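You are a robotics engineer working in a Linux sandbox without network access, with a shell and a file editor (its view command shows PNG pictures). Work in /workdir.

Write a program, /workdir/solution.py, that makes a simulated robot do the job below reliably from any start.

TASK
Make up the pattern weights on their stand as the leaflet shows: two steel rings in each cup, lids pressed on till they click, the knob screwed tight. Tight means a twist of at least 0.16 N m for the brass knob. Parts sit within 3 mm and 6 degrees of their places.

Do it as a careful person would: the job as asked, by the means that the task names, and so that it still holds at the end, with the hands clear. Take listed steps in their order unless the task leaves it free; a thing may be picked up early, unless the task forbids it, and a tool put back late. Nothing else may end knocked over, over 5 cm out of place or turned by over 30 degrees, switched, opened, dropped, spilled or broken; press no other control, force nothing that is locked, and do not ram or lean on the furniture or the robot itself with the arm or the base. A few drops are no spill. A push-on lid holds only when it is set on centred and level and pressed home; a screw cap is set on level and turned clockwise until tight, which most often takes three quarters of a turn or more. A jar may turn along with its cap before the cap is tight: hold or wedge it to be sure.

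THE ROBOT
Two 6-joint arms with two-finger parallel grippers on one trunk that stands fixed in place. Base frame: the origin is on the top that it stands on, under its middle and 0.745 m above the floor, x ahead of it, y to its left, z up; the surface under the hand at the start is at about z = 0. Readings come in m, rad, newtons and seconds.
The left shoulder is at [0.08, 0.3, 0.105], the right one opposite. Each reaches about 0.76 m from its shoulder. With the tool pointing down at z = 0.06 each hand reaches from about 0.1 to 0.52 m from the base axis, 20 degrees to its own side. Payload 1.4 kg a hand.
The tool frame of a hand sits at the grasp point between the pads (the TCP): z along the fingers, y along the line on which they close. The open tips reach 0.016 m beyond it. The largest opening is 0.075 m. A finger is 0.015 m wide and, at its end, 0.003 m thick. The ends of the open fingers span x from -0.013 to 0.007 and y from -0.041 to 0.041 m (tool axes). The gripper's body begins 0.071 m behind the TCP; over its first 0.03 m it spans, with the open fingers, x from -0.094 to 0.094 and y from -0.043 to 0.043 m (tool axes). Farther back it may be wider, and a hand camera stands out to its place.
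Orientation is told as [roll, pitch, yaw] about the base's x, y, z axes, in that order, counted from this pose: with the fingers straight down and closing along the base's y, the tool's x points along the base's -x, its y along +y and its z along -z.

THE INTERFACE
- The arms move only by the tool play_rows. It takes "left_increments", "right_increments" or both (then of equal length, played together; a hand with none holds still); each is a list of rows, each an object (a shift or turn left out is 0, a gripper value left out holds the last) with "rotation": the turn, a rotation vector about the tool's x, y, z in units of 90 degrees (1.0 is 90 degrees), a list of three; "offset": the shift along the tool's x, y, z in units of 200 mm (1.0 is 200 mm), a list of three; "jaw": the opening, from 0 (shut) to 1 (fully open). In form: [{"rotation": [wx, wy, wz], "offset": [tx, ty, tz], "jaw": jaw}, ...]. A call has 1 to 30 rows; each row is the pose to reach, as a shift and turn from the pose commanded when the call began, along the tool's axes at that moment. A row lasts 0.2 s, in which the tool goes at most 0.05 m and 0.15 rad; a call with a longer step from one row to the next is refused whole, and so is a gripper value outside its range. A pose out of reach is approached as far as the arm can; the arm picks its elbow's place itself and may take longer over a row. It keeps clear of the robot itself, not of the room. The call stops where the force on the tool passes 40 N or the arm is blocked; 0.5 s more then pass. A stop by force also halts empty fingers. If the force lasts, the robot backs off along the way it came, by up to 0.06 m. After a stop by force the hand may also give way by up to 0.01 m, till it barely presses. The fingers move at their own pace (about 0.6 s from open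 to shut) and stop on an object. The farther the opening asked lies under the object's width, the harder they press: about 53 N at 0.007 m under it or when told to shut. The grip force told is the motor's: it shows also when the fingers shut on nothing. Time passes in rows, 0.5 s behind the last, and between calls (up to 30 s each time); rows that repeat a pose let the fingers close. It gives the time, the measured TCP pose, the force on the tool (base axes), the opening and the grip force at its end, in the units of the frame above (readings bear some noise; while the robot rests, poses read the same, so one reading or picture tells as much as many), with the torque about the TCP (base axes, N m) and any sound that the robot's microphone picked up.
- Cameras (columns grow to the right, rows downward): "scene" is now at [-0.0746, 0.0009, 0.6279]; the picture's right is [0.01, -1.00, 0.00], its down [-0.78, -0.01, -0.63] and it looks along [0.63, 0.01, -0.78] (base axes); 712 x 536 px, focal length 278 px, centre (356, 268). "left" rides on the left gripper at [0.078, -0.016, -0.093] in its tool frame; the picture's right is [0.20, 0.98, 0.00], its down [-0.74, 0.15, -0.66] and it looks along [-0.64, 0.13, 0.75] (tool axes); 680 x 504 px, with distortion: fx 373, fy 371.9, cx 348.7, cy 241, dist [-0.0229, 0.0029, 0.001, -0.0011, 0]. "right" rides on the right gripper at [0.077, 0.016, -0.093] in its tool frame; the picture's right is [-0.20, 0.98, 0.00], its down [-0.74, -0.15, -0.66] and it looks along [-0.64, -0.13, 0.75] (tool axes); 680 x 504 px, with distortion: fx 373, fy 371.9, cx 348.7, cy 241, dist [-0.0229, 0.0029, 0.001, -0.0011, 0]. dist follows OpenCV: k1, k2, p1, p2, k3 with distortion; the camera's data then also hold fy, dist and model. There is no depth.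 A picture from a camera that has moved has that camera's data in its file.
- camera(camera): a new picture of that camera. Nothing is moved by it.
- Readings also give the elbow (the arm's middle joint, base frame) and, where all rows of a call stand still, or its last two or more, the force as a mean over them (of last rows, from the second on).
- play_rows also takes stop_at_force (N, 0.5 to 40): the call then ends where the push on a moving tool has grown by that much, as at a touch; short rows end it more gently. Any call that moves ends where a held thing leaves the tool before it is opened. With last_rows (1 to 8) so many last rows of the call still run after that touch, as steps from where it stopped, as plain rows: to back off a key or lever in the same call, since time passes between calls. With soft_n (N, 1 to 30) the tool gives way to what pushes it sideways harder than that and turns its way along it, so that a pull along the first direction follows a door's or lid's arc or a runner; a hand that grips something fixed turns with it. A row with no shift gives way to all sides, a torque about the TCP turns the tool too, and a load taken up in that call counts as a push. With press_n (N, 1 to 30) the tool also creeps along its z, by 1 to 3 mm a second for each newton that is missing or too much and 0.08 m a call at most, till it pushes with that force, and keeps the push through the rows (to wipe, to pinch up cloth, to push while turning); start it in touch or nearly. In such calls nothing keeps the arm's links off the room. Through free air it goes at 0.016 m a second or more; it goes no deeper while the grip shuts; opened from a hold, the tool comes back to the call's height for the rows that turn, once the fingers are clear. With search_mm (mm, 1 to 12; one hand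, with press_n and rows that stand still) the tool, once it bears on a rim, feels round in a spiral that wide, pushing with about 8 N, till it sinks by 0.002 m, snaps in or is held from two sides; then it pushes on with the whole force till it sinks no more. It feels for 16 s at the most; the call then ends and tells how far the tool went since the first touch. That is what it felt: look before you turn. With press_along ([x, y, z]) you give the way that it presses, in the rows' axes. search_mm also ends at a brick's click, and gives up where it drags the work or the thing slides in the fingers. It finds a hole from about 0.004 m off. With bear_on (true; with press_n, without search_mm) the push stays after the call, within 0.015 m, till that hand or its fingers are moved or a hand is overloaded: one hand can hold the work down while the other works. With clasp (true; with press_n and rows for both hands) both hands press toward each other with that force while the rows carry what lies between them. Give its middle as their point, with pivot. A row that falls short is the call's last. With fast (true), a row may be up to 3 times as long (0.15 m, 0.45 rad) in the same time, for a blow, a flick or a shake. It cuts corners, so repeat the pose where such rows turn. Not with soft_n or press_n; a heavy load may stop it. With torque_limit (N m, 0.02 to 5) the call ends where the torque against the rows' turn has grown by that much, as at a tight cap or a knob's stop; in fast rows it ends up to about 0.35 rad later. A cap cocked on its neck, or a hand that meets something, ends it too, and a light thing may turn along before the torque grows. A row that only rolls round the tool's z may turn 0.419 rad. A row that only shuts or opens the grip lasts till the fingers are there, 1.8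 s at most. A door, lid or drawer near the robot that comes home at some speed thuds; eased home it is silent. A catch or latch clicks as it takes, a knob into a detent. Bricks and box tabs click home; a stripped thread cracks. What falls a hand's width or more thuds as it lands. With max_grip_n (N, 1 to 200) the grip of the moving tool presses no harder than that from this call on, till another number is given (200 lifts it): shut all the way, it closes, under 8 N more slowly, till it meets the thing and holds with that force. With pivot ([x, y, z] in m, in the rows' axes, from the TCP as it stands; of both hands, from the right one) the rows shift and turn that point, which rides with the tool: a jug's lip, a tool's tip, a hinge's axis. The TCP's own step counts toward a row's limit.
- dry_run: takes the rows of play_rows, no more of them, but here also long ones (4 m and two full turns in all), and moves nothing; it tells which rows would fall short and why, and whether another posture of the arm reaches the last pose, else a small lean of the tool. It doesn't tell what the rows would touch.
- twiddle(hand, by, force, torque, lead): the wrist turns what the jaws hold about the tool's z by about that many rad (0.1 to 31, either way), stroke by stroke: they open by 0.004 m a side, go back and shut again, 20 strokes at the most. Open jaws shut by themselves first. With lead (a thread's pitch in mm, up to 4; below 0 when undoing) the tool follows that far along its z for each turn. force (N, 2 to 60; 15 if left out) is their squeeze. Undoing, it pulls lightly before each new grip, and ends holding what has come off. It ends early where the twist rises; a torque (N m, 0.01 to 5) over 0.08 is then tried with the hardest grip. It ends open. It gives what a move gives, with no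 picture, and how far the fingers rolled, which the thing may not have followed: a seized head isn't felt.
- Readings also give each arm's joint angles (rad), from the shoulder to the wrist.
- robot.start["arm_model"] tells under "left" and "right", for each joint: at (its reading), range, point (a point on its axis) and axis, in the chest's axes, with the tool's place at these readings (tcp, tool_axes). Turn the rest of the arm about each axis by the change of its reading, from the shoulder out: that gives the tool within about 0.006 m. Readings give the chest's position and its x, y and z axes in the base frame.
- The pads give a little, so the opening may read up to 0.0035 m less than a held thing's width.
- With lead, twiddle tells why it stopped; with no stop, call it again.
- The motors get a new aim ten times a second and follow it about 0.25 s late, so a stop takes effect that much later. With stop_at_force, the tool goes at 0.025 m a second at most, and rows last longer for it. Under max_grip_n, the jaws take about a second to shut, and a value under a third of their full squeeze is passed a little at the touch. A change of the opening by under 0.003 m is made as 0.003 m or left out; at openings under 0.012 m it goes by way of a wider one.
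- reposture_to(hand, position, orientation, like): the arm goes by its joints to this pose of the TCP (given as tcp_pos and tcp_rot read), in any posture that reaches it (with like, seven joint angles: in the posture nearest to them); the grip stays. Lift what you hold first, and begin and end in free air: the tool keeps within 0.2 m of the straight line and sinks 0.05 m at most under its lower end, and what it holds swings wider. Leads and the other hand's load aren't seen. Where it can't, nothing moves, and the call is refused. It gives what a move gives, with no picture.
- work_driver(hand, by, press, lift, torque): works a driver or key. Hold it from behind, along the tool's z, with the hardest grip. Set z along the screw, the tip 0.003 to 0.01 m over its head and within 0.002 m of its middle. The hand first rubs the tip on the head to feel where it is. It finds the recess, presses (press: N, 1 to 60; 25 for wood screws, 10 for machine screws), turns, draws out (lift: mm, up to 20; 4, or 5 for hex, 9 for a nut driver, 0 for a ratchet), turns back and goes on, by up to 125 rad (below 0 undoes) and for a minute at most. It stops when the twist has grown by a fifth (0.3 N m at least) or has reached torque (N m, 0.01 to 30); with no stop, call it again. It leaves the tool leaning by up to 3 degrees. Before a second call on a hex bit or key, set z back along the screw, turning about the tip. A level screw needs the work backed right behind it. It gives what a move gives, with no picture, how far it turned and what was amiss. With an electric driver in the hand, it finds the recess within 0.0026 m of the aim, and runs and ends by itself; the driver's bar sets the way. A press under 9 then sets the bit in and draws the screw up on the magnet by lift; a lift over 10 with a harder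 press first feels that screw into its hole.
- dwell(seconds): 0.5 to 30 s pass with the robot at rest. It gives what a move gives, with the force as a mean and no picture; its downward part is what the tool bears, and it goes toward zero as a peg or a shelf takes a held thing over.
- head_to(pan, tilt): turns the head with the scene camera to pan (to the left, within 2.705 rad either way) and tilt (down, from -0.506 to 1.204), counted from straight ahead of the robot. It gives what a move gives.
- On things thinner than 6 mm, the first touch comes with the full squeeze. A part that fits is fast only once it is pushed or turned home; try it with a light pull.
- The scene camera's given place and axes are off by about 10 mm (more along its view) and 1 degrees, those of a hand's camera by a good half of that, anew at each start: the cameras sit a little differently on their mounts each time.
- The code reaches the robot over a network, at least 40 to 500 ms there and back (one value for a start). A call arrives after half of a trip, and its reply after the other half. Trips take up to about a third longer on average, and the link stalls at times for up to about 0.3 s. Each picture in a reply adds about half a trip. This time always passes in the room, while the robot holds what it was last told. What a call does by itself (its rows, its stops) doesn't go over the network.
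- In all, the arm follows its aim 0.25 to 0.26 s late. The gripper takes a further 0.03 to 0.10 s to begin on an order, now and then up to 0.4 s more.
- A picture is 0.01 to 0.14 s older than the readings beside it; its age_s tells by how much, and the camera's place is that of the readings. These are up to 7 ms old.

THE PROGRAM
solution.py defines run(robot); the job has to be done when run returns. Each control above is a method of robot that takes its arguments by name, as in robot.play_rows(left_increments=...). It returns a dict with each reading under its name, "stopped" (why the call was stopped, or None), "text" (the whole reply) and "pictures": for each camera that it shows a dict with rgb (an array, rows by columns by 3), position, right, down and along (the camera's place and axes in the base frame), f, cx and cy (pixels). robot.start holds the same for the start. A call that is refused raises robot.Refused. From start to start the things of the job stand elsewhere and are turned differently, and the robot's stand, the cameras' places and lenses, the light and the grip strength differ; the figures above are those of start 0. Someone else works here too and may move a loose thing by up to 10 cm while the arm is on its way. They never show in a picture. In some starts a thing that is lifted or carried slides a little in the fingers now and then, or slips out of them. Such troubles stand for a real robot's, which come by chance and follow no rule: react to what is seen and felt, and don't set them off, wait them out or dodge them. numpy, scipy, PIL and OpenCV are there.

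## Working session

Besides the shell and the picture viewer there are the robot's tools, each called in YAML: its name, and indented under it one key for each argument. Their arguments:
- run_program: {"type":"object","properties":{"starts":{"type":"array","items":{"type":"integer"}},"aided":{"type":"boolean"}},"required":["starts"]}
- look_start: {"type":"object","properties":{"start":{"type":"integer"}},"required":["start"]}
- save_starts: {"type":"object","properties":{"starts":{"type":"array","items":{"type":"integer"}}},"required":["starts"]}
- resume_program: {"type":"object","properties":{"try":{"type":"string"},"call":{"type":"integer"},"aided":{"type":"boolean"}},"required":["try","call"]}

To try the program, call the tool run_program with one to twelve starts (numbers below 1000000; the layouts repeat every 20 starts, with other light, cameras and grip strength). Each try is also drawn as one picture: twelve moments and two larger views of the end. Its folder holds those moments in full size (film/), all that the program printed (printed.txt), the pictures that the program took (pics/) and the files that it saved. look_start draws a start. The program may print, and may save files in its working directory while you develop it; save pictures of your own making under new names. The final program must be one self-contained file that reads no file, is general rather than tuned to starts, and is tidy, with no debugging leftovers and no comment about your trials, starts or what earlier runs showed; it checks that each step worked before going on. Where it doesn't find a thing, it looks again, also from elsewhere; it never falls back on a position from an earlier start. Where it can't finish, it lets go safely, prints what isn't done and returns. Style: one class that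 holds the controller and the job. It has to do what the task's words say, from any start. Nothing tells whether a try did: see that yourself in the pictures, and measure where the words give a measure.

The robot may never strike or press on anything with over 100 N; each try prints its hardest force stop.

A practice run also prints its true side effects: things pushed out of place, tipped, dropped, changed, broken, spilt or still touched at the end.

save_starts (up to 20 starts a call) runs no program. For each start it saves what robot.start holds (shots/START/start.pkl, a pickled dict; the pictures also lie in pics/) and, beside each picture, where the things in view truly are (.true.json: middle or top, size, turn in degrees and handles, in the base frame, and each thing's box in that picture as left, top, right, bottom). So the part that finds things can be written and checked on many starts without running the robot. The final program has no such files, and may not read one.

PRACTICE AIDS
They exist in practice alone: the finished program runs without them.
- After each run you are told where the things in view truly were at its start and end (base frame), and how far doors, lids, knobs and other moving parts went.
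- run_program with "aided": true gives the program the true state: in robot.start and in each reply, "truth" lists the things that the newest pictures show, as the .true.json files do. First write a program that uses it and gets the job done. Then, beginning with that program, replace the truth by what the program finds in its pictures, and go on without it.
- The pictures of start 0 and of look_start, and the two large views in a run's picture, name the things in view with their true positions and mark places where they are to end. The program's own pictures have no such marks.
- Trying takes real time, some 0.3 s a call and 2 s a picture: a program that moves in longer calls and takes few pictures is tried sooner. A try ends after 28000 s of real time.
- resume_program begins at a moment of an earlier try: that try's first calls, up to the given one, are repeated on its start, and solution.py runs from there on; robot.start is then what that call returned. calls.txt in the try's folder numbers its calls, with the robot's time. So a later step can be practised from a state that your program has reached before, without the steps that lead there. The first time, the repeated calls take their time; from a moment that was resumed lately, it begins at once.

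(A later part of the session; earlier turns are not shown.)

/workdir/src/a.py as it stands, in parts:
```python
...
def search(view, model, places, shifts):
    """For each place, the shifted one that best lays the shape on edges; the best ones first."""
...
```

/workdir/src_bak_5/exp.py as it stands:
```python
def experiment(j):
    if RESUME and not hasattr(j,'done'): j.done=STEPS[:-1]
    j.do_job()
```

```bash
cd /workdir; sed -n 361,712p src/c.py; cat src/z.py
```

```text
        self.debug('lower', arm, unstopped, self.over_rod(arm, heading, height))
        return unstopped and self.held_height(arm) - height < 0.005

    def wiggle(self, arm, heading):
        """Stirs a part that has caught on the shoulder under the stud; tells whether it sinks."""
        height = self.held_height(arm)
        if not -0.018 < height < -0.007 or not self.holds(arm):
            return False
        target, path = self.over_rod(arm, heading, height - 0.008), [arm.aim]
        for angle, radius in zip(np.arange(24) * np.pi / 4, np.r_[np.linspace(0.001, 0.003, 22), 0, 0]):
            path.append(solve_joints(arm, pose(radius * toward(angle)) @ target, path[-1], 0.0))
            if path[-1] is None:
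                return False
        self.debug('say', 'wiggle', height * 1e3)
        return self.play(arm, path[1:]) and self.held_height(arm) < height - 0.004

    def slide_on(self, arm, heading):
        """Lowers the held part over the rod, until the fingertips are just over the stack, and lets go."""
        in_hand, kind = arm.held.in_hand, arm.held.kind
        lowest = max((in_hand[2, 3] + ROOT_PLATE) / in_hand[2, 2] + 0.004,
                     self.stack_top + max(0.002 - kind.sinks, 0.007 - kind.pinch) - ROD_TOP)
        sag = 0.0
        for height in (-0.009, -0.022, lowest):
            if not (self.lower(arm, heading, height + sag) or self.wiggle(arm, heading)
                    or self.held_height(arm) < -0.016):
                return False
            sag = max(height - self.held_height(arm), 0.0) if height < -0.02 else 0.0
        self.release(arm)
        self.leave_rod(arm, heading)
        return True

    def leave_rod(self, arm, heading):
        """Takes the open hand up from the stack and back off the rod, or over its top where the mast is near."""
        self.shift(arm, 0.025 * UP)
        tool, away = tool_pose(arm, arm.aim), 0.02 * UP - 0.07 * toward(heading)
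        if self.mast_room(pose(away) @ tool) < 0:
            away = max(ROD_TOP + 0.03 - apply(tool, FINGERTIP)[2], 0.02) * UP
        self.shift(arm, away)

    def mount(self, name, put_on):
        """Fetches a part and puts it onto the rod, anew where it is lost or misses; gives the hand."""
        arm = self.fetch(name)
        for attempt in range(9):
            heading = self.aim(arm)
            if heading is not None and put_on(arm, heading):
                return arm
            self.debug('say', 'MOUNT FAILED', heading, self.opening(arm), self.stack())
            where = apply(self.tool(arm), FINGERTIP)
            if flat_distance(where, self.on_rod(0)) < 0.02 and where[2] < ROD_TOP + 2 * HOVER:
                self.shift(arm, (ROD_TOP + 2 * HOVER - where[2]) * UP)
            if not self.holds(arm):
                self.release(arm)
                if flat_distance(where, self.on_rod(0)) < 0.01 and name != 'knob' and self.inspect(arm, name):
                    return arm
                self.seek(name, where)
                arm = self.fetch(name)
            elif attempt % 3 == 2:
                self.put_down(arm)
                arm = self.fetch(name)
            elif heading is None:
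                self.seek_stand(self.other(arm))
            else:
                arm.held.bias += (-0.003, 0.006)[attempt % 3] * toward(heading)
        raise RuntimeError(f'the {name} would not go onto the rod')

    # ------------------------------------------------------------ checking the stack

    def seat_height(self, name):
        """Where the underside of the next part belongs."""
        if name == 'ring':
            return self.stack_top - CUP_DEPTH + self.done[-1:].count('ring') * KINDS['ring'].height
        return self.stack_top - KINDS[name].sinks

    def fit_on_rod(self, view, model, height, period):
        yaws = yaw_of(self.stand.place) + (np.arange(8) * period / 8 if period else np.zeros(1))
        fit = self.fit_near(view, model, [upright(self.on_rod(height), yaw) for yaw in yaws], 0.008, 0.0007)
        self.debug('inspect', None, view, fit, height)
        return fit

    def inspect(self, first, name):
        """How far the topmost part lies above its place, and the top hexagon's turn; None if it is not seen."""
        kind, height = KINDS[name], self.seat_height(name)
        for arm, swivel in ((first, 0.0), (first, 0.5), (first, -0.5), (self.other(first), 0.0)):
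            arm.jaw = FULL_OPENING
            self.park(self.other(arm))
            goal = self.vantage(arm, self.on_rod(height + 0.015), 0.4, swivel, 0.22, -0.08)
            if goal is None or not self.swing(arm, goal):
                continue
            view, model, level = self.hand_view(arm), kind.shape, height
            view = without(view, cover(view, [apply(self.stand.place, rod)
                                              for rod in stand_shape(height + kind.height).solids[1:]], 3))
            if name == 'ring':
                cup = self.fit_on_rod(view, CUP, self.stack_top - CUP_HEIGHT, SIXTH)
                if cup.quality < 0.6:
                    continue
                level += cup.place[2, 3] + CUP_HEIGHT - self.stack_top
                model = shape(rims=RING.creases + RING.rims)
                view = without(view, ~cover(view, [apply(cup.place, loop(23.5, CUP_HEIGHT / MM, 6))], 0))
            fit = self.fit_on_rod(view, model, level, kind.period)
            if fit.quality > (0.7 if kind.period else 0.5) and (name != 'ring' or fit.place[2, 3] > level - 0.0045):
                turn = yaw_of((cup if name == 'ring' else fit).place) - yaw_of(self.stand.place)
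                return SimpleNamespace(rise=fit.place[2, 3] - level, turn=wrap(turn, SIXTH))
        return None

    def square(self, rim, turn=0.0):
        """Turns a cup, and the lid that lies on it, into line by gripping their flats from the side."""
        obstacles, height = self.obstacles(), rim - 0.006
        for arm in self.arms.values():
            self.park(arm)
        for pitch, arm in product((0.7, 0.85, 1.0, 1.1), self.arms.values()):
            for heading in self.rod_headings(arm, turn):
                grip = self.tip_pose(self.on_rod(height) + 0.003 * toward(heading), pitch, heading)
                entry = pose(0.02 * UP - 0.07 * toward(heading)) @ grip
                if (self.lowest_tip(pitch) > height - 0.005 or self.clearance(grip, BODY_BALLS, obstacles) < 0.001
                        or self.reachable(arm, grip) is None or self.reachable(arm, entry) is None):
                    continue
                arm.jaw = FULL_OPENING
                self.debug('say', 'square', arm.side, pitch, np.degrees(heading))
                if self.travel(arm, entry) and self.line(arm, grip, stop_at_force=10) and self.settle(arm, grip, 0.002):
                    self.set_jaw(arm, 0.0, max_grip_n=30)
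                    self.set_jaw(arm, FULL_OPENING)
                self.line(arm, entry)
                self.park(arm)
                return

    # ------------------------------------------------------------ pressing a lid on

    @staticmethod
    def pushing(arm, joints, force):
        """The joints' aims that make the fingertips, where they rest, push straight down with this force."""
        return joints - force * tip_slopes(arm, joints)[2] / STIFFNESS

    def plan_press(self, height):
        """The arm, pitch and heading that have room to push on the stack at this height, untried ones first."""
        plans = []
        for arm, pitch, turn in product(self.arms.values(), (0.6, 0.75, 0.92), np.linspace(-1, 1, 9)):
            heading = bearing(arm, self.on_rod(0)) + turn
            joints = self.reachable(arm, self.tip_pose(self.on_rod(height), pitch, heading))
            entry = self.tip_pose(self.on_rod(height + 0.03) - 0.07 * toward(heading), pitch, heading)
            if joints is None or self.lowest_tip(pitch) > height - 0.004 or self.reachable(arm, entry) is None:
                continue
            aim = self.pushing(arm, joints, PUSH)
            cramped = max(0.17 - self.camera_room(arm, aim), 0.1 * (aim[3] + 0.1 - arm.limits[3, 1]), 0)
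            stretched = max(1.2 - joints[2], 0)
            failures = sum(abs(heading - tried) < 0.3 for tried in self.failed_presses)
            plans.append((50 * cramped + 1.5 * stretched + pitch + 0.3 * abs(turn) + failures, arm, pitch, heading))
        if not plans:
            raise RuntimeError('no hand reaches the lid to press it')
        return min(plans, key=lambda plan: plan[0])[1:]

    def press(self, height, opening):
        """Pushes on the stack with a fingertip each side of the rod; tells whether the lids have clicked.

        A lid stays as deep as it is at its click, so the push comes at once and in full.
        """
        arm, pitch, heading = self.plan_press(height)
        self.debug('press', arm, pitch, heading)
        self.park(self.other(arm))
        above = self.tip_pose(self.on_rod(height + 0.012), pitch, heading)
        arm.jaw = opening
        if self.travel(arm, pose(0.018 * UP - 0.07 * toward(heading)) @ above):
            if self.line(arm, above):
                self.settle(arm, above, 0.002)
                touch = solve_joints(arm, pose(-0.009 * UP) @ above, arm.aim, 0.0)
                self.debug('touch', arm, height)
                self.play(arm, [self.pushing(arm, touch, PUSH * share) for share in PULSE], fast=True)
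                self.debug('touch', arm, height)
            self.leave_rod(arm, heading)
        self.failed_presses = self.failed_presses + [heading] if self.open_lids else []
        return self.open_lids == 0

    # ------------------------------------------------------------ screwing the knob on

    def heading_now(self, arm):
        return wrap(yaw_of(self.tool(arm)) + np.pi)

    def circle(self, arm, grip_at, heading, pace, rest=1, **options):
        """Sets the jaws and turns the hand about the rod to this heading; tells whether it got there."""
        start, path = wrap(yaw_of(tool_pose(arm, arm.aim)) + np.pi), [arm.aim]
        for between in np.linspace(start, heading, int(abs(heading - start) / pace) + 2)[1:]:
            path.append(solve_joints(arm, grip_at(between), path[-1], 0.0))
            if path[-1] is None:
                return False
        return self.play(arm, path + path[-1:] * rest, **options)

    def stroke_range(self, arm, grip_at, bend=0.85):
        """The lowest and highest heading of a stroke, or None where there is no room for one."""
        headings = [heading for heading in bearing(arm, self.on_rod(0)) + np.arange(-0.9, 1.0, 0.05)
                    if abs(heading) < 1.9 and self.reachable(arm, grip_at(heading), bend) is not None]
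        return (headings[0], headings[-1]) if len(headings) > 4 else None

    def start_knob(self, arm, heading):
        """Sets the knob onto the stud, turns it until its thread takes, and tries it with a light pull."""
        pressed = partial(self.over_rod, arm, height=-0.010)
        low, high = self.stroke_range(arm, pressed, 0.55) or (heading, heading)
        self.lower(arm, heading, -0.008)
        self.park(self.other(arm))
        self.debug('knob', arm, 'set')
        if self.held_height(arm) > -0.002:
            self.circle(arm, pressed, min(heading + 0.4, high), 0.04)
            self.debug('knob', arm, 'back')
        self.circle(arm, pressed, max(heading - 0.7, low), 0.04)
        self.debug('knob', arm, 'turned')
        self.knob_turned, before = heading - self.heading_now(arm), self.held_height(arm)
        self.stud = apply(self.tool(arm), arm.held.in_hand[:3, 3]) * [1, 1, 0] + (KNOB_PINCH + arm.held.bias[2]) * UP
        self.rest_aim(arm)
        self.shift(arm, 0.008 * UP)
        self.debug('knob', arm, 'pulled')
        if not self.holds(arm) or before > -0.001 or self.held_height(arm) > before + 0.003:
            return False
        self.shift(arm, -0.008 * UP)
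        self.release(arm)
        return True

    def wind_back(self, arm, grip_at, heading):
        """Opens the fingers, takes the hand round to the start of a stroke, and tells them to shut."""
        arm.jaw = KINDS['knob'].width + 0.012
        if self.circle(arm, grip_at, heading, 0.125):
            self.catch_up(arm, 0.002)
        else:
            self.settle(arm, grip_at(self.heading_now(arm) - 0.05), 0.002)
        arm.jaw = 0.0
        return self.heading_now(arm)

    def run_knob_down(self, arm, grip_at):
        """Spins the knob down its thread with a grip so light that it slips where the knob seats."""
        low, high = self.stroke_range(arm, grip_at)
        for _ in range(60):
            start = self.wind_back(arm, grip_at, high)
            whole = self.circle(arm, grip_at, max(low, start - (FREE_RUN - self.knob_turned)), 0.11, max_grip_n=14)
            self.debug('knob', arm, 'stroke')
            self.knob_turned += start - self.heading_now(arm)
            if self.reply['stopped'] or self.knob_turned > FREE_RUN - 0.2:
                return
            if not whole:
                low = self.heading_now(arm) + 0.1

    def twist_on(self, arm):
        return self.reply[f'{arm.side}_torque'][2]

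    def tighten_knob(self, arm, grip_at):
        """Turns the knob on until the twist, less the arm's own friction, is ample.

        It is tight, too, where it strains or twists out of the firm grip again and again.
        The steps are brisk, as the weights creep round for as long as the knob rubs on them.
        """
        low, high = self.stroke_range(arm, grip_at)
        high = self.wind_back(arm, grip_at, high)
        arm.jaw, idle = KINDS['knob'].width + 0.012, []
        for heading in np.linspace(high, low, 5)[1:]:
            if not self.circle(arm, grip_at, heading, 0.1, 4):
                low = self.heading_now(arm) + 0.1
                break
            idle.append(self.twist_on(arm))
        friction, stride, strains = max(np.median(idle or [0]), 0.03), 0.8, 0
        self.debug('say', 'friction', np.array(idle) * 100)
        for _ in range(int((FREE_RUN + 5 * np.pi - self.knob_turned) / max(high - low, 0.3)) + 4):
            heading = self.wind_back(arm, grip_at, high)
            self.set_jaw(arm, 0.0, max_grip_n=KNOB_GRIP)
            while heading > low + 0.15 and abs(self.opening(arm) - KINDS['knob'].width) < 0.005:
                heading = max(heading - stride, low)
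                whole = self.circle(arm, grip_at, heading, 0.23, 4, fast=True)
                twist_felt = self.twist_on(arm) - friction if whole else 0.0
                self.debug('knob', arm, 'tighten')
                strained = twist_felt > 0.6 * TIGHT or 'left the tool' in str(self.reply['stopped'])
                strains += strained
                if twist_felt > TIGHT or strains > 3:
                    return True
                if strained or twist_felt > TIGHT / 3:
                    stride = 0.45
                if strained or not whole:
                    break
        return False

    def screw_knob(self):
        arm = self.mount('knob', self.start_knob)
        self.checkpoint('knob started')
        grip_at = max((partial(self.tip_pose, self.stud, pitch) for pitch in (0.7, 0.85, 1.0)),
                      key=lambda grip: min(np.ptp(self.stroke_range(arm, grip) or 0), 1.6))
        if not self.stroke_range(arm, grip_at):
            raise RuntimeError('the hand has no room to turn the knob')
        self.run_knob_down(arm, grip_at)
        self.checkpoint('knob run down')
        tight = self.tighten_knob(arm, grip_at)
        self.set_jaw(arm, KINDS['knob'].width + 2 * GAP)
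        self.leave_rod(arm, self.heading_now(arm))
        self.park(arm)
        if not tight:
            raise RuntimeError('the knob did not come tight')
        if self.open_lids and not self.press(self.stack_top, 0.036):
            raise RuntimeError('a lid sprang open under the knob')

    # ------------------------------------------------------------ the job

    def add_part(self, name):
        """Puts the next part in its place on the stack, and presses it home if it is a lid."""
        kind, is_lid = KINDS[name], name.endswith('lid')
        top = max(self.stack_top, self.seat_height(name) + kind.height)
        rim, overturn = self.stack_top if is_lid else top, 0.0
        self.open_lids += is_lid
        arm = self.mount(name, self.slide_on)
        for attempt in range(4):
            error = self.inspect(arm, name)
            if error is None:
                self.seek_stand(arm)
                error = self.inspect(arm, name)
            if error is None:
                raise RuntimeError(f'the {name} is not to be seen in its place')
            askew = abs(error.turn) > 0.05 + 0.01 * attempt or kind.period and error.rise > 0.004
            if askew and attempt < 3 and name != 'pincushion':
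                overturn -= np.clip(error.turn, -0.05, 0.05) * (attempt > 0)
                self.square(rim, overturn)
            elif not is_lid or self.press(top, 0.03):
                break
            else:
                self.square(rim)
        else:
            raise RuntimeError(f'the {name} did not click home')
        self.cup_turn, self.stack_top = 0.0 if is_lid else error.turn, top

    def clear_away(self):
        """Lets go of whatever a hand still has, on the table, and raises both hands."""
        for arm in self.arms.values():
            self.rest_aim(arm)
            tip = apply(self.tool(arm), FINGERTIP)
            if self.stand and flat_distance(tip, self.on_rod(0)) < 0.02 and tip[2] < ROD_TOP + HOVER:
                if arm.held:
                    self.release(arm)
                self.set_jaw(arm, FULL_OPENING)
                self.leave_rod(arm, self.heading_now(arm))
            if arm.held and self.holds(arm):
                self.put_down(arm)
            self.park(arm)

    def do_job(self):
        try:
            self.calibrate()
            self.complete_map()
            for name in STEPS[len(self.done):]:
                if name == 'knob':
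                    self.screw_knob()
                else:
                    self.add_part(name)
                self.done.append(name)
                self.checkpoint(name)
        except Exception as trouble:
            self.debug('say', traceback.format_exc())
            print(f'Not done: {", ".join(STEPS[len(self.done):])} ({trouble}).')
        try:
            self.clear_away()
        except Exception as trouble:
            print(f'The hands could not be cleared ({trouble}).')


def run(robot):
    PatternWeights(robot).do_job()
```

```bash
cd /workdir; cat src/dev.py; cat src/exp.py; ls runs | tail -30; ls runs/057_start30* | head -40; cat tools/lg.sh; cat tools/sum.py
```

```text
import pickle, time, traceback, os, base64, copy
RESUME=None
np.set_printoptions(suppress=True, precision=1, linewidth=200)
NAMES={'cup':'weight cup','lid':'weight lid','ring':'steel ring','pincushion':'ring pincushion','knob':'brass knob'}
class Spy:
    def __init__(s,robot):
        s.robot=robot;s.start=robot.start;s.Refused=robot.Refused;s.n=0;s.log=[];s.truth=robot.start.get('truth',[]);s.f=open('log.txt','w');s.pk=open('log2.pkl','wb');pickle.dump(robot.start,s.pk);s.last=robot.start;s.truths=list(s.truth)
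    def say(s,*a):
        print(f'[{s.n}]',*a,file=s.f,flush=True)
    def __getattr__(s,k):
        def call(**kw):
            r=getattr(s.robot,k)(**kw);s.n+=1
            if 'truth' in r: s.truth=r['truth'];s.truths+=r['truth']*bool(r.get('pictures'))
            if k=='camera': pickle.dump((s.n,k,kw,r,s.last,{h:(a.trailing,a.held) for h,a in s.j.arms.items()}),s.pk);s.pk.flush()
            elif k!='dry_run':
                s.last=r
                ex=[l for l in r['text'].split('\n') if not l.startswith(('left','right','time','chest','head','stopped','stops so')) or 'reach' in l]
                if ex or r['stopped']: s.say('  !',k,{a:b for a,b in kw.items() if 'incre' not in a},r['stopped'],ex)
            return r
        return call
def overlay(view,fits,name,image=None):
    im=cv2.resize((view.image if image is None else image).astype(np.uint8)[:,:,::-1],None,fx=2,fy=2,interpolation=cv2.INTER_CUBIC)
    for fit in fits:
        for m in fit.matches:
            if m.view.camera is view.camera:
                for u,w in zip(project(view,apply(fit.place,m.points)),m.weights):
                    cv2.circle(im,tuple((u*2+.5).round().astype(int).tolist()),1,(0,255,0) if w>.3 else (0,0,255),-1)
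    cv2.imwrite(name,im[::-1,::-1])
class Dev(PatternWeights):
    def say(s,*a): s.robot.say(*a)
    def find_mount(s,arm,view):
        super().find_mount(arm,view);s.say('mount',arm.side,arm.errors[9:]*1e3)
    def parts_in(s,view,green,doubt,names):
        r=super().parts_in(view,green,doubt,names);s.say(' parts',' '.join('%s:%.2f'%(n,f.quality) for n,f in r));return r
    def fit_stand(s,view,*a,**k):
        f=super().fit_stand(view,*a,**k);s.say(' stand q %.2f n %d'%(f.quality,f.count),(f.place[:3,3]-s.stand.place[:3,3])*1e3);return f
    def sight(s,arm,view,fits):
        overlay(view,[f for t,f in fits],f'o{s.robot.n:03d}.jpg');super().sight(arm,view,fits)
        s.say('sight',arm.side,len(s.sightings[-1].pairs),'deg',np.degrees(arm.errors[:6]),'mm',arm.errors[6:9]*1e3,'jit',s.sightings[-1].jitter*1e3)
    def true_of(s,name,p,pool=None):
        c=[t for t in (s.robot.truths[::-1] if pool is None else pool) if t['name']==NAMES.get(name.split()[-1],name)]
        return min(c,key=lambda t:round(np.linalg.norm(np.array(t['centre'][:2])-p[:2])/.03)) if c else None
    def report(s):
        for t in s.things+[s.stand]:
            n=getattr(t,'name','weight stand');q=s.true_of(n,t.place[:3,3])
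            s.say('  map',n,t.place[:2,3]*1e3,*((((t.place[:2,3]-q['centre'][:2])*1e3),'%.1f'%np.degrees(wrap(yaw_of(t.place)-np.radians(q['yaw']),SIXTH))) if q else ()))
    def checkpoint(s,label=''):
        pickle.dump({k:([] if k=='sightings' else v) for k,v in s.__dict__.items() if k not in('robot','reply')},open(f'ck_{s.robot.n}.pkl','wb'));s.say('checkpoint',label,s.reply['time'])
    def tr(s,name,p=None):
        q=s.true_of(name,s.stand.place[:3,3] if p is None else p,s.robot.truth);return (np.array(q['centre'])*1e3,q['yaw'],q['tilt']) if q else None
    def stack(s):
        return [(t['name'].split()[-1],*(np.array(t['centre'])*1e3).round().astype(int).tolist(),t['yaw'],t['tilt']) for t in sorted(s.robot.truth,key=lambda t:t['centre'][2]*('stand' not in t['name'])) if flat_distance(t['centre'],s.stand.place[:3,3])<.02]
def run(robot):
    spy=Spy(robot);t0=time.time()
    if RESUME:
        j=Dev.__new__(Dev);j.__dict__.update(pickle.loads(base64.b64decode(RESUME[1])));j.robot=spy;j.reply=robot.start;spy.n=RESUME[0]
    else: j=Dev(spy)
    spy.j=j
    for t in j.things: t.kind=KINDS[t.name]
    try: experiment(j)
    except Exception:
        spy.say(traceback.format_exc());print(traceback.format_exc()[-600:])
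    spy.say('end',spy.last['time'],time.time()-t0)
def _debug(s,what,*a):
    if what=='miss':
        view,part,stand=a;eye=s.arms['left' if flat_distance(view.camera[:3,3],s.tool(s.arms['left'])[:3,3])<.135 and np.abs(view.joints-s.joints(s.arms['left'])).max()<.05 else 'right'];overlay(view,[part,stand],f'o{s.robot.n:03d}{eye.side[0]}.jpg')
        s.say('  view',eye.side,'q %.2f/%d %.2f/%d'%(part.quality,part.count,stand.quality,stand.count),'d',(part.place[:3,3]-apply(stand.place,ROD_TOP*UP))*1e3,'stand',(stand.place-s.stand.place)[:3,3]*1e3,'tilt %.1f'%np.degrees(tilt_of(part.place)))
    if what=='hover':
        view,thing,fit=a;overlay(view,[fit],f'o{s.robot.n:03d}.jpg');s.say('  hover',thing.name,'q %.2f'%fit.quality,(fit.place-thing.place)[:3,3]*1e3,'blend',(blend((thing.place[:3,3],MAP_CERTAINTY),sighted(view,fit.place[:3,3]))-thing.place[:3,3])*1e3)
    if what=='placed':
        t=a[0];q=s.tr(t.name,t.place[:3,3]);s.say('  placed',t.place[:3,3]*1e3,'minus true',t.place[:2,3]*1e3-q[0][:2] if q else None)
    if what=='grip':
        arm,thing,T=a;h=yaw_of(T)+np.pi;s.say('  grip lag (fwd,left,up)',(s.tool(arm)-T)[:3,3]@upright(UP,h)[:3,:3]*1e3,'tip z %.1f'%(apply(s.tool(arm),FINGERTIP)[2]*1e3),s.reply[arm.side+'_force'])
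    if what=='inspect':
        arm,view,fit,h=a;overlay(view,[fit],f'o{s.robot.n:03d}i.jpg');s.say('  inspect q %.2f/%d'%(fit.quality,fit.count),(fit.place[:3,3]-s.on_rod(h))*1e3,'yaw %.1f tilt %.1f'%(np.degrees(wrap(yaw_of(fit.place)-yaw_of(s.stand.place),SIXTH)),np.degrees(tilt_of(fit.place))),s.stack()[:1],s.stack()[-3:])
    if what=='say': s.say('  ',*a)
    if what=='knob':
        arm,tag=a;T=s.tool(arm);s.say('  ',tag,'h %.1f'%np.degrees(s.heading_now(arm)),'tip',(apply(T,FINGERTIP)-s.on_rod(0))*1e3,'hh %.1f'%(s.held_height(arm)*1e3) if arm.held else '','Tz',s.reply[arm.side+'_torque'][2],'o',s.opening(arm),' '.join('%s%d:%d'%(t[0][0],t[3],t[4]) for t in s.stack() if t[0] not in('ring','lid')))
    if what=='touch': s.say('  touch',(apply(s.tool(a[0]),FINGERTIP)-s.on_rod(a[1]))*1e3,s.reply[a[0].side+'_force'])
    if what=='press': s.say('  press',a[0].side,*a[1:])
    if what=='aim':
        arm,miss,part=a;s.say('  aim',miss*1e3,'bias',arm.held.bias*1e3,'in_hand',arm.held.in_hand[:3,3]*1e3,'true',s.stack()[:1],s.stack()[-1:])
    if what=='lower':
        arm,ok,T=a;s.say('  lower',ok,'lag',(s.tool(arm)-T)[:3,3]*1e3,'tip z %.1f'%(apply(s.tool(arm),FINGERTIP)[2]*1e3),s.reply[arm.side+'_force'])
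Dev.debug=_debug
Dev.trays=[np.array([.3,.3,0]),np.array([.3,-.3,0])];Dev.failed_grips=[];Dev.failed_presses=[];Dev.cup_turn=0.;Dev.open_lids=0
def _calibrate(s):
    if s.stand: return
    PatternWeights.calibrate(s);s.report();s.checkpoint('calibrated')
Dev.calibrate=_calibrate
def _settle(s,arm,T,*a):
    n=s.robot.n;r=PatternWeights.settle(s,arm,T,*a);s.say('  settle',s.robot.n-n,(s.tool(arm)-T)[:3,3]*1e3);return r
Dev.settle=_settle
Dev.fit_stand=PatternWeights.fit_stand
def _play(s,arm,path,*a,**k):
    try: r=PatternWeights.play(s,arm,path,*a,**k)
    except s.robot.Refused:
        s.say('REFUSED',arm.side,'joints',s.joints(arm)*100,'path',path[0]*100,path[-1]*100,'\n'+''.join(traceback.format_stack()[-5:-1]));raise
    off=s.joints(arm)-path[-1];f=max(np.linalg.norm(s.reply[h+'_force']) for h in s.arms)
    if np.abs(off).max()>.06 or VERBOSE: s.say('  ~play',arm.side,len(path),'from',path[0]*100,'to',path[-1]*100,'off',off*100)
    if f>9: s.say('  ~force',arm.side,s.reply['left_force'],s.reply['right_force'],traceback.extract_stack()[-2].name,traceback.extract_stack()[-3].name)
    return r
Dev.play=_play
VERBOSE=False
DRAG={(.324,.078):-.14,(.341,.146):-.15,(.338,.108):-.15,(.248,-.024):-.125,(.288,-.018):-.12,(.328,-.024):-.14,(.395,.078):.11,(.392,-.048):.12,(.378,.081):.09,(.387,.086):.13,(.333,.073):-.13}
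def experiment(j):
    if RESUME: return j.do_job()
    j2=Dev(j.robot)
    c=[t for t in j.robot.truth if 'stand' in t['name']][0]['centre'][:2]
    dx=DRAG[min(DRAG,key=lambda k:np.hypot(k[0]-c[0],k[1]-c[1]))]
    j.calibrate()
    goal=np.array([c[0]+dx*1.05,c[1],0])-j.on_rod(0)
    done=False
    for turn,arm in product((0,.3,-.3,.6,-.6,.9,-.9),j.arms.values()):
        h=bearing(arm,j.on_rod(0))+turn
        g=j.tip_pose(j.on_rod(.062)+.003*toward(h),.92,h);e=pose(.02*UP-.06*toward(h))@g
        if not done and all(j.reachable(arm,T) is not None for T in (g,e,pose(goal)@g,pose(goal/2)@g)):
            arm.jaw=.05;j.travel(arm,e);j.line(arm,g);j.set_jaw(arm,0.,max_grip_n=45);j.line(arm,pose(goal)@g,.006);j.set_jaw(arm,.05)
            j.stand.place=pose(goal)@j.stand.place;j.leave_rod(arm,h);arm.jaw=FULL_OPENING;j.park(arm);done=True
    j.scene_view();j.say('DRAGGED',done,j.stack())
    j2.reply=j.reply;j.robot.j=j2
    for a in j2.arms.values(): j2.rest_aim(a)
    j2.do_job()
053_start103
053_start104
053_start105
053_start106
053_start107
053_start108
053_start109
054_start106
055_start1
055_start106
056_start0
056_start10
056_start12
056_start13
056_start14
056_start15
056_start16
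056_start2
056_start3
056_start6
057_start20
057_start22
057_start23
057_start25
057_start26
057_start30
057_start32
057_start33
057_start34
057_start36
calls.txt
ck_126.pkl
ck_166.pkl
ck_196.pkl
ck_240.pkl
ck_277.pkl
ck_45.pkl
ck_95.pkl
film
film.png
log.txt
log2.pkl
o010.jpg
o013.jpg
o015.jpg
o017.jpg
o019.jpg
o021.jpg
o024.jpg
o029.jpg
o032.jpg
o034.jpg
o036.jpg
o038.jpg
o041.jpg
o044.jpg
o061.jpg
o063.jpg
o065.jpg
o067.jpg
o069.jpg
o071.jpg
o073.jpg
o078.jpg
o081.jpg
o083.jpg
o085.jpg
o087.jpg
o090.jpg
o093.jpg
#!/bin/bash
# lg.sh RUN from to
grep -v "^ \[" /workdir/runs/$1*/log.txt | awk -F'[][]' -v a=$2 -v b=$3 '$2>=a && $2<=b' | sed 's/! play_rows//; s/hand out of reach, approached as far as the arm can//' | cut -c1-${4:-200}
import sys,glob,re
# short account of the runs of a batch: events in the dev log
for d in sorted(glob.glob(f'/workdir/runs/{sys.argv[1]}_*'),key=lambda p:int(p.split('start')[1])):
    try: L=open(d+'/log.txt').read().split('\n')
    except FileNotFoundError: continue
    ev=[]
    for l in L:
        n=l.split(']')[0][1:]
        for k in ('TAKE FAILED','MOUNT FAILED','wiggle','square','seek ','put down','REFUSED','pop','thud','crack','left the tool','blocked','out of reach','~force','Traceback'):
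            if k in l: ev.append(f'{n}:{k.strip()}')
        if 'snap' in l and 'fast' not in l: ev.append(f'{n}:slow snap')
    print(d.split('/')[-1],' '.join(ev[:int(sys.argv[2]) if len(sys.argv)>2 else 22]))
```

```bash
cd /workdir; grep -h "grip lag" runs/057_start30/log.txt | head -60; echo; sed -n 284,296p runs/057_start30/calls.txt | cut -c1-260
```

```text
[104]   grip lag (fwd,left,up) [-2.  -1.  -0.8] tip z 21.9 [0.1, -1.0, 1.4]
[139]   grip lag (fwd,left,up) [ 1.7 -0.5  2.2] tip z 7.3 [0.1, -0.4, 2.5]
[142]   grip lag (fwd,left,up) [ 0.3 -0.4  2.2] tip z 7.2 [-0.5, 0.4, 2.1]
[145]   grip lag (fwd,left,up) [0.5 0.4 1.9] tip z 6.9 [-0.3, 0.1, 2.1]
[176]   grip lag (fwd,left,up) [0.8 0.2 1.8] tip z 6.7 [-0.9, -0.1, 2.2]
[208]   grip lag (fwd,left,up) [-0.4 -0.2 -0.3] tip z 11.9 [-0.9, 0.3, 0.8]
[250]   grip lag (fwd,left,up) [-1.   1.3 -0.8] tip z 20.9 [-0.3, -0.4, 1.3]
[286]   grip lag (fwd,left,up) [0.2 0.5 2.2] tip z 7.8 [0.9, -1.0, 2.9]
[289]   grip lag (fwd,left,up) [0.2 1.4 2.4] tip z 7.9 [-1.1, 0.7, 2.8]
[294]   grip lag (fwd,left,up) [0.3 0.7 2.4] tip z 7.9 [-0.5, 1.3, 4.4]
[315]   grip lag (fwd,left,up) [ 1.  -0.8  2.1] tip z 4.6 [-0.9, -1.4, 1.3]
[319]   grip lag (fwd,left,up) [1.1 0.6 2.1] tip z 4.6 [-1.5, -0.2, 1.4]
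[322]   grip lag (fwd,left,up) [-0.4 -0.5  2. ] tip z 4.5 [0.7, -0.1, 2.1]
[344]   grip lag (fwd,left,up) [ 0.8 -1.1  2.3] tip z 4.4 [-0.5, 0.1, 2.5]
[348]   grip lag (fwd,left,up) [-0.3 -1.   2.5] tip z 4.6 [-0.3, 0.7, 2.3]
[351]   grip lag (fwd,left,up) [0.4 0.8 2.1] tip z 4.2 [-2.0, -1.5, 3.1]
[371]   grip lag (fwd,left,up) [ 0.9 -0.4  2.2] tip z 6.2 [-0.1, 0.3, 4.4]
[374]   grip lag (fwd,left,up) [-0.7 -0.2  2.4] tip z 6.4 [-1.6, 0.0, 4.6]
[377]   grip lag (fwd,left,up) [ 0.  -0.2  2.3] tip z 6.3 [-1.1, -1.6, 3.5]
[393]   grip lag (fwd,left,up) [-0.1 -0.8  2.4] tip z 7.1 [-1.0, -0.1, 6.0]
[396]   grip lag (fwd,left,up) [ 0.2 -0.3  2.5] tip z 7.1 [-0.6, 0.6, 5.2]
[399]   grip lag (fwd,left,up) [-0.1 -1.1  2.3] tip z 7.0 [1.5, 0.3, 1.1]
[422]   grip lag (fwd,left,up) [ 0.  -1.1  2.3] tip z 4.3 [1.2, 0.0, 1.5]
[425]   grip lag (fwd,left,up) [ 0.  -0.8  2.2] tip z 4.4 [0.4, -0.7, 1.4]
[430]   grip lag (fwd,left,up) [-0.  -0.4  2.2] tip z 4.3 [0.1, 0.3, 2.8]
[446]   grip lag (fwd,left,up) [0.9 0.4 3.2] tip z 4.5 [-0.2, 0.0, 3.1]
[450]   grip lag (fwd,left,up) [0.7 1.5 3.7] tip z 5.1 [-0.3, 0.4, 2.2]
[453]   grip lag (fwd,left,up) [0.  0.6 3.3] tip z 4.6 [-1.2, -0.7, 4.0]
[474]   grip lag (fwd,left,up) [-0.  -1.3  2.2] tip z 4.3 [-0.2, 0.8, 2.5]
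[478]   grip lag (fwd,left,up) [0.2 0.1 2. ] tip z 4.1 [0.1, 0.6, 2.7]
[481]   grip lag (fwd,left,up) [-0.  -1.1  2. ] tip z 4.1 [-0.4, -0.4, 1.0]
[500]   grip lag (fwd,left,up) [-0.   0.5  2.7] tip z 4.6 [-0.3, 0.7, 1.2]
[503]   grip lag (fwd,left,up) [0.  0.8 2.7] tip z 4.6 [0.4, 0.4, 1.5]
[508]   grip lag (fwd,left,up) [0.  0.5 2.7] tip z 4.6 [0.5, -0.8, 2.0]

284 736.5 s play_rows
285 736.7 s camera
286 738.8 s play_rows
287 740.2 s play_rows
288 745.1 s play_rows
289 746.9 s play_rows
290 748.2 s play_rows
291 753.1 s play_rows
292 757.8 s play_rows
293 762.6 s play_rows
294 764.3 s play_rows
295 765.6 s play_rows
296 767.4 s play_rows
```

```bash
cd /workdir; cat > tools/lag.py <<'E'
import glob,re,sys,numpy as np
np.set_printoptions(precision=1,suppress=True,linewidth=200)
for d in sorted(glob.glob('/workdir/runs/0[45]*_start*')):
    try: L=open(d+'/log.txt').read().split('\n')
    except FileNotFoundError: continue
    cur=None;out={}
    for l in L:
        m=re.search(r'fetch (.*?) (left|right)',l)
        if m: cur=m.group(1).split()[-1]
        m=re.search(r'grip lag \(fwd,left,up\) \[(.*?)\]',l)
        if m and cur: out.setdefault(cur,[]).append([float(x) for x in m.group(1).split()])
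    if 'ring' in out and len(out['ring'])>3:
        r=np.array(out['ring']);o=np.array(sum([v for k,v in out.items() if k!='ring'],[]))
        print(d.split('/')[-1],'ring n',len(r),'up med %.1f max %.1f'%(np.median(r[:,2]),r[:,2].max()),'| other max %.1f'%o[:,2].max() if len(o) else '', 'fwd range',r[:,0].min(),r[:,0].max())
E
python3 tools/lag.py | tail -90
```

```text
044_start0 ring n 6 up med 0.8 max 1.0 | other max 1.6 fwd range -1.5 0.3
044_start1 ring n 6 up med 0.8 max 1.2 | other max -0.9 fwd range -1.0 0.3
044_start13 ring n 6 up med 0.1 max 0.5 | other max -0.0 fwd range -2.6 -0.1
044_start2 ring n 6 up med 0.6 max 1.3 | other max -1.0 fwd range -1.6 1.2
044_start3 ring n 6 up med 0.5 max 0.6 | other max 0.0 fwd range -0.9 1.1
044_start4 ring n 6 up med 0.6 max 0.9 | other max -0.9 fwd range -1.1 0.8
044_start5 ring n 6 up med -0.2 max 0.1 | other max -0.5 fwd range -1.3 0.4
044_start6 ring n 7 up med 0.3 max 0.8 | other max 0.2 fwd range -1.2 0.2
045_start0 ring n 6 up med 0.5 max 1.2 | other max 1.5 fwd range -1.2 0.4
045_start10 ring n 6 up med 1.2 max 1.5 | other max -0.7 fwd range -0.8 0.7
045_start11 ring n 6 up med 0.3 max 0.8 | other max -0.5 fwd range -1.1 0.6
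045_start12 ring n 6 up med 0.8 max 1.8 | other max 0.7 fwd range -1.1 1.3
045_start14 ring n 7 up med -0.2 max 0.1 | other max -0.6 fwd range -2.0 -0.6
045_start3 ring n 6 up med 0.3 max 0.8 | other max -0.0 fwd range -1.0 0.2
045_start7 ring n 5 up med 0.8 max 1.5 | other max -1.1 fwd range -0.4 0.5
045_start8 ring n 6 up med 0.9 max 1.3 | other max 0.3 fwd range -0.5 1.6
046_start16 ring n 6 up med 0.2 max 0.8 | other max 0.1 fwd range -1.0 2.4
046_start19 ring n 4 up med 0.2 max 0.5 | other max -0.9 fwd range -1.9 0.1
046_start7 ring n 4 up med 0.8 max 0.9 | other max -0.9 fwd range -1.9 1.3
047_start15 ring n 6 up med -0.2 max 0.4 | other max 0.2 fwd range -1.5 0.5
047_start16 ring n 6 up med 0.4 max 1.2 | other max 1.9 fwd range -1.3 1.4
047_start17 ring n 6 up med -0.9 max 0.1 | other max -1.0 fwd range -1.5 -0.7
047_start18 ring n 6 up med 0.1 max 0.2 | other max 1.0 fwd range -1.5 0.5
047_start19 ring n 6 up med 0.4 max 0.9 | other max -0.2 fwd range -1.0 0.1
047_start24 ring n 6 up med 0.3 max 0.7 | other max -0.7 fwd range -1.8 -0.2
047_start26 ring n 6 up med 0.1 max 0.7 | other max -0.7 fwd range -1.6 0.2
047_start29 ring n 6 up med -0.9 max -0.3 | other max -0.2 fwd range -1.8 -0.5
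047_start33 ring n 8 up med -0.2 max 1.1 | other max 0.8 fwd range -3.3 0.1
047_start7 ring n 6 up med 0.7 max 1.0 | other max -0.6 fwd range -0.7 1.4
051_start40 ring n 6 up med -0.1 max 1.0 | other max 0.1 fwd range -0.6 0.7
051_start41 ring n 6 up med -0.5 max 0.5 | other max 0.1 fwd range -1.7 0.3
051_start42 ring n 6 up med -0.2 max 0.7 | other max 0.0 fwd range -2.1 0.1
051_start43 ring n 6 up med 1.2 max 1.6 | other max -0.4 fwd range -0.4 0.2
051_start44 ring n 7 up med 0.3 max 1.0 | other max -0.3 fwd range -1.8 0.7
051_start45 ring n 6 up med 0.6 max 0.9 | other max 0.6 fwd range -1.2 1.1
051_start46 ring n 7 up med 1.0 max 1.3 | other max -0.9 fwd range -1.2 0.8
051_start48 ring n 8 up med -0.1 max 0.5 | other max 1.5 fwd range -3.3 2.3
051_start49 ring n 6 up med -0.4 max 0.1 | other max 0.9 fwd range -2.2 0.3
051_start50 ring n 6 up med -0.1 max 0.9 | other max 0.7 fwd range -1.4 0.2
051_start51 ring n 6 up med 0.8 max 0.9 | other max 0.0 fwd range -1.1 0.4
051_start52 ring n 8 up med 1.4 max 1.6 | other max 1.5 fwd range -1.2 2.2
052_start47 ring n 6 up med 0.9 max 1.6 | other max 0.4 fwd range -1.0 0.9
052_start53 ring n 6 up med -0.2 max 0.1 | other max 1.1 fwd range -2.8 -0.0
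052_start54 ring n 7 up med 0.4 max 0.6 | other max -0.4 fwd range -0.9 0.3
052_start55 ring n 6 up med -0.1 max 0.2 | other max -0.5 fwd range -1.9 0.5
052_start56 ring n 6 up med -0.4 max 0.3 | other max 0.2 fwd range -0.9 -0.2
052_start57 ring n 6 up med 0.1 max 0.8 | other max 0.5 fwd range -1.4 0.9
052_start58 ring n 6 up med 0.1 max 0.8 | other max 1.7 fwd range -1.4 1.4
052_start59 ring n 6 up med 0.1 max 0.4 | other max 0.1 fwd range -2.0 1.3
052_start70 ring n 7 up med 0.4 max 1.1 | other max 0.1 fwd range -1.7 0.8
052_start73 ring n 6 up med -0.2 max 1.2 | other max -0.1 fwd range -2.3 -0.0
056_start0 ring n 6 up med 0.0 max 0.4 | other max -0.4 fwd range -2.9 0.8
056_start10 ring n 6 up med 0.8 max 1.5 | other max -0.3 fwd range -1.1 0.5
056_start12 ring n 6 up med 0.7 max 1.4 | other max 0.2 fwd range -2.2 0.7
056_start13 ring n 6 up med 0.5 max 1.6 | other max -0.2 fwd range -2.2 1.0
056_start14 ring n 6 up med 0.5 max 0.7 | other max -0.3 fwd range -1.3 0.4
056_start15 ring n 6 up med -0.1 max 0.4 | other max -0.1 fwd range -1.9 -0.1
056_start16 ring n 6 up med 0.2 max 0.8 | other max 0.5 fwd range -2.1 1.0
056_start2 ring n 12 up med 0.3 max 2.6 | other max -0.2 fwd range -2.0 1.6
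056_start3 ring n 6 up med 0.1 max 0.4 | other max 0.1 fwd range -2.1 -0.1
056_start6 ring n 7 up med 0.4 max 0.6 | other max 0.2 fwd range -1.4 0.8
057_start20 ring n 6 up med 0.2 max 0.7 | other max 0.8 fwd range -1.8 0.3
057_start22 ring n 6 up med -0.6 max 0.8 | other max -0.3 fwd range -1.8 0.2
057_start23 ring n 6 up med 0.1 max 0.9 | other max 0.9 fwd range -1.4 -0.0
057_start25 ring n 6 up med -0.2 max 0.0 | other max -0.0 fwd range -1.3 0.0
057_start26 ring n 6 up med -0.3 max 0.1 | other max -0.8 fwd range -1.4 0.2
057_start30 ring n 31 up med 2.3 max 3.7 | other max -0.3 fwd range -0.7 1.7
057_start33 ring n 8 up med 0.3 max 2.0 | other max 0.8 fwd range -2.5 1.1
057_start34 ring n 6 up med -0.1 max 0.1 | other max -0.1 fwd range -1.9 1.0
057_start36 ring n 6 up med -0.4 max -0.0 | other max 0.2 fwd range -1.0 -0.2
```

```bash
cd /workdir; tools/lg.sh 057_start32 44 80 260 | head -70; ls runs/057_start32/*.pkl; echo; tools/lg.sh 057_start26 44 60 260
```

```text
[48]   ~force left [8.7, -1.0, -4.5] [0.0, -0.2, 0.8] line experiment
[52]    {} None ["left : row 14 (row 14: the arm would meet the robot's body; short by 0.013 m and 0.087 rad)"]
[52]   ~play left 50 from [194.  -79.3 243.6 113.6 246.2 111.7] to [-90. -27. 168. 113. 157.   0.] off [284.6 -11.8  16.5   0.9  18.5  23.8]
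[53] DRAGGED True [('stand', 197, 119, 83, -64.0, 0)]
[54]    {} None ["left : row 1 (row 1: the arm would meet the robot's body; short by 0.006 m and 0.035 rad)"]
[54]   ~play left 7 from [194.6 -37.6 182.9 113.8 173.6  21.4] to [194.6 -27.  168.  113.  157.    0. ] off [  0.  -11.1  15.7   0.9  18.2  23. ]
[56]    {} None ["left : row 1 (row 1: the arm would meet the robot's body; short by 0.014 m and 0.052 rad)"]
[56]   ~play left 29 from [189.4 -37.9 183.4 113.9 174.9  22.6] to [-90. -27. 168. 113. 157.   0.] off [284.7 -11.   15.6   0.9  18.2  23.1]
[58]    {} None ["left : row 1 (row 1: the arm would meet the robot's body; short by 0.011 m and 0.035 rad)"]
[58]   ~play left 28 from [190.4 -36.4 182.4 114.5 174.9  22.5] to [-25.   45.5 121.5 147.2 157.1  -4.2] off [219.8 -83.6  62.1 -33.4  18.3  27.4]
[59]    {} None ["left : row 1 (row 1: the arm would meet the robot's body; short by 0.012 m and 0.052 rad)"]
[59]   ~play left 29 from [190.7 -37.1 183.4 113.5 175.3  23.6] to [-26.9  18.1 168.3 100.6 170.1  43.7] off [221.6 -56.2  15.3  13.2   5.2 -20.5]
[60]    {} None ["left : row 1 (row 1: the arm would meet the robot's body; short by 0.012 m and 0.017 rad)"]
[60]   ~play left 27 from [190.4 -37.  183.3 113.6 174.7  21.7] to [-23.2  16.5 170.1 101.7 141.7 -52.5] off [217.9 -54.6  13.5  12.1  33.7  75.7]
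[61]    {} None ["left : row 1 (row 1: the arm would meet the robot's body; short by 0.013 m and 0.035 rad)"]
[61]   ~play left 28 from [190.5 -37.4 183.9 112.9 175.   22.7] to [-26.2  -1.8 201.   65.  154.5  -4.7] off [221.  -36.3 -17.4  48.8  20.7  27.7]
[62]    {} None ["left : row 1 (row 1: the arm would meet the robot's body; short by 0.01 m and 0.017 rad)"]
[62]   ~play left 16 from [191.1 -36.1 182.2 113.9 174.5  22. ] to [ 92.2  17.9 144.6 116.8 155.5  -4.4] off [102.6 -56.   39.   -2.9  19.8  27.5]
[63]    {} None ["left : row 1 (row 1: the arm would meet the robot's body; short by 0.014 m and 0.052 rad)"]
[63]   ~play left 29 from [189.5 -37.9 183.3 113.8 174.9  22.6] to [-90. -27. 168. 113. 157.   0.] off [284.8 -11.1  15.6   0.8  18.3  23. ]
[65]    {} None ["left : row 1 (row 1: the arm would meet the robot's body; short by 0.011 m and 0.035 rad)"]
[65]   ~play left 15 from [191.1 -35.9 182.1 114.  174.8  22.8] to [100.1  17.8 144.6 117.3 163.3  17.1] off [ 94.7 -55.8  38.8  -3.4  12.    5.9]
[66]    {} None ["left : row 1 (row 1: the arm would meet the robot's body; short by 0.014 m and 0.052 rad)"]
[66]   ~play left 29 from [189.5 -37.8 183.1 113.9 174.9  22.6] to [-90. -27. 168. 113. 157.   0.] off [284.8 -11.   15.4   0.9  18.3  23. ]
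[68]    {} None ["left : row 1 (row 1: the arm would meet the robot's body; short by 0.011 m and 0.052 rad)"]
[68]   ~play left 14 from [191.2 -35.6 181.7 114.1 175.1  23.7] to [107.8  20.7 140.9 120.3 170.8  38.7] off [ 87.  -58.7  42.4  -6.3   4.5 -15.7]
[69]    {} None ["left : row 1 (row 1: the arm would meet the robot's body; short by 0.014 m and 0.052 rad)"]
[69]   ~play left 29 from [189.5 -37.8 183.1 113.9 174.9  22.6] to [-90. -27. 168. 113. 157.   0.] off [284.8 -11.   15.4   0.9  18.3  23.1]
[70]    Traceback (most recent call last):
[71]    {} None ["left : row 1 (row 1: the arm would meet the robot's body; short by 0.014 m and 0.052 rad)"]
[71]   ~play left 29 from [189.6 -37.8 183.1 113.9 175.   22.7] to [-90. -27. 168. 113. 157.   0.] off [284.8 -10.9  15.3   0.9  18.3  23.1]
[71] end 138.6 113.32583594322205
runs/057_start32/ck_43.pkl
runs/057_start32/log2.pkl

[46] sight right 1 deg [ 0.3  0.1  0.1 -4.  -1.1  5.6] mm [-13.9 -12.    2.5] jit [-0.1 -0.2 -0.1 -1.6  1.1 -1. ]
[47]   map purple cup [205.6 258.9] [0.6 1.9] -0.7
[47]   map wooden lid [298.2 159. ] [0.2 1. ] -0.4
[47]   map wooden cup [213.1 350.7] [1.1 1.7] -0.7
[47]   map purple lid [313.2 342.8] [1.2 1.8] -0.8
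[47]   map white lid [305.5 250.9] [0.5 1.9] -0.5
[47]   map white cup [198.2 167.3] [0.2 2.3] -0.5
[47]   map ring [ 213.9 -337.5] [ 2.9 -2.5] -20.6
[47]   map ring [ 307.  -352.3] [ 2.  -1.3] -19.4
[47]   map pincushion [ 296.1 -420.2] [ 2.1 -1.2] -21.5
[47]   map ring [ 225.3 -266.6] [ 2.3 -2.6] -21.2
[47]   map ring [ 318.2 -281.4] [ 1.2 -1.4] -20.6
[47]   map ring [ 329.6 -210.2] [ 1.6 -1.2] -21.1
[47]   map knob [ 202.1 -405.9] [ 2.1 -1.9] -20.9
[47]   map ring [ 236.5 -195.3] [ 2.5 -2.3] -21.4
[47]   map weight stand [250.4 -24.6] [ 2.4 -0.6] -0.4
[47] checkpoint calibrated 118.6
[52]   ~play right 24 from [ 96.1 -28.4 251.4   5.7 159.2  -9.6] to [153.4 -47.1 260.3  24.  203.8  27.6] off [-3.3  0.6  0.9 -0.3 10.8  0.6]
[56]    {} stopped in row 9 (right hand): the arm was blocked (hand on the robot's body); the commanded pose is now the measured one []
[56]   ~play right 43 from [180.6 -72.3 246.5  75.1 219.7  47.8] to [-90. -27. 168. 113. 157.   0.] off [270.3 -13.3  25.8  -7.7  25.   17.2]
[57] DRAGGED True []
[59]    {} None ["right : row 2 (row 2: the arm would meet the robot's body; short by 0.008 m and 0.035 rad)"]
[59]   ~play right 7 from [180.3 -38.9 191.2 106.1 179.5  15.5] to [180.3 -27.  168.  113.  157.    0. ] off [ -0.  -11.4  22.8  -4.1  22.8  15.3]
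[60]   ~play right 28 from [175.  -38.2 190.3 109.  179.4  15. ] to [-90. -27. 168. 113. 157.   0.] off [8.8 0.3 4.1 0.9 3.2 3.5]
```

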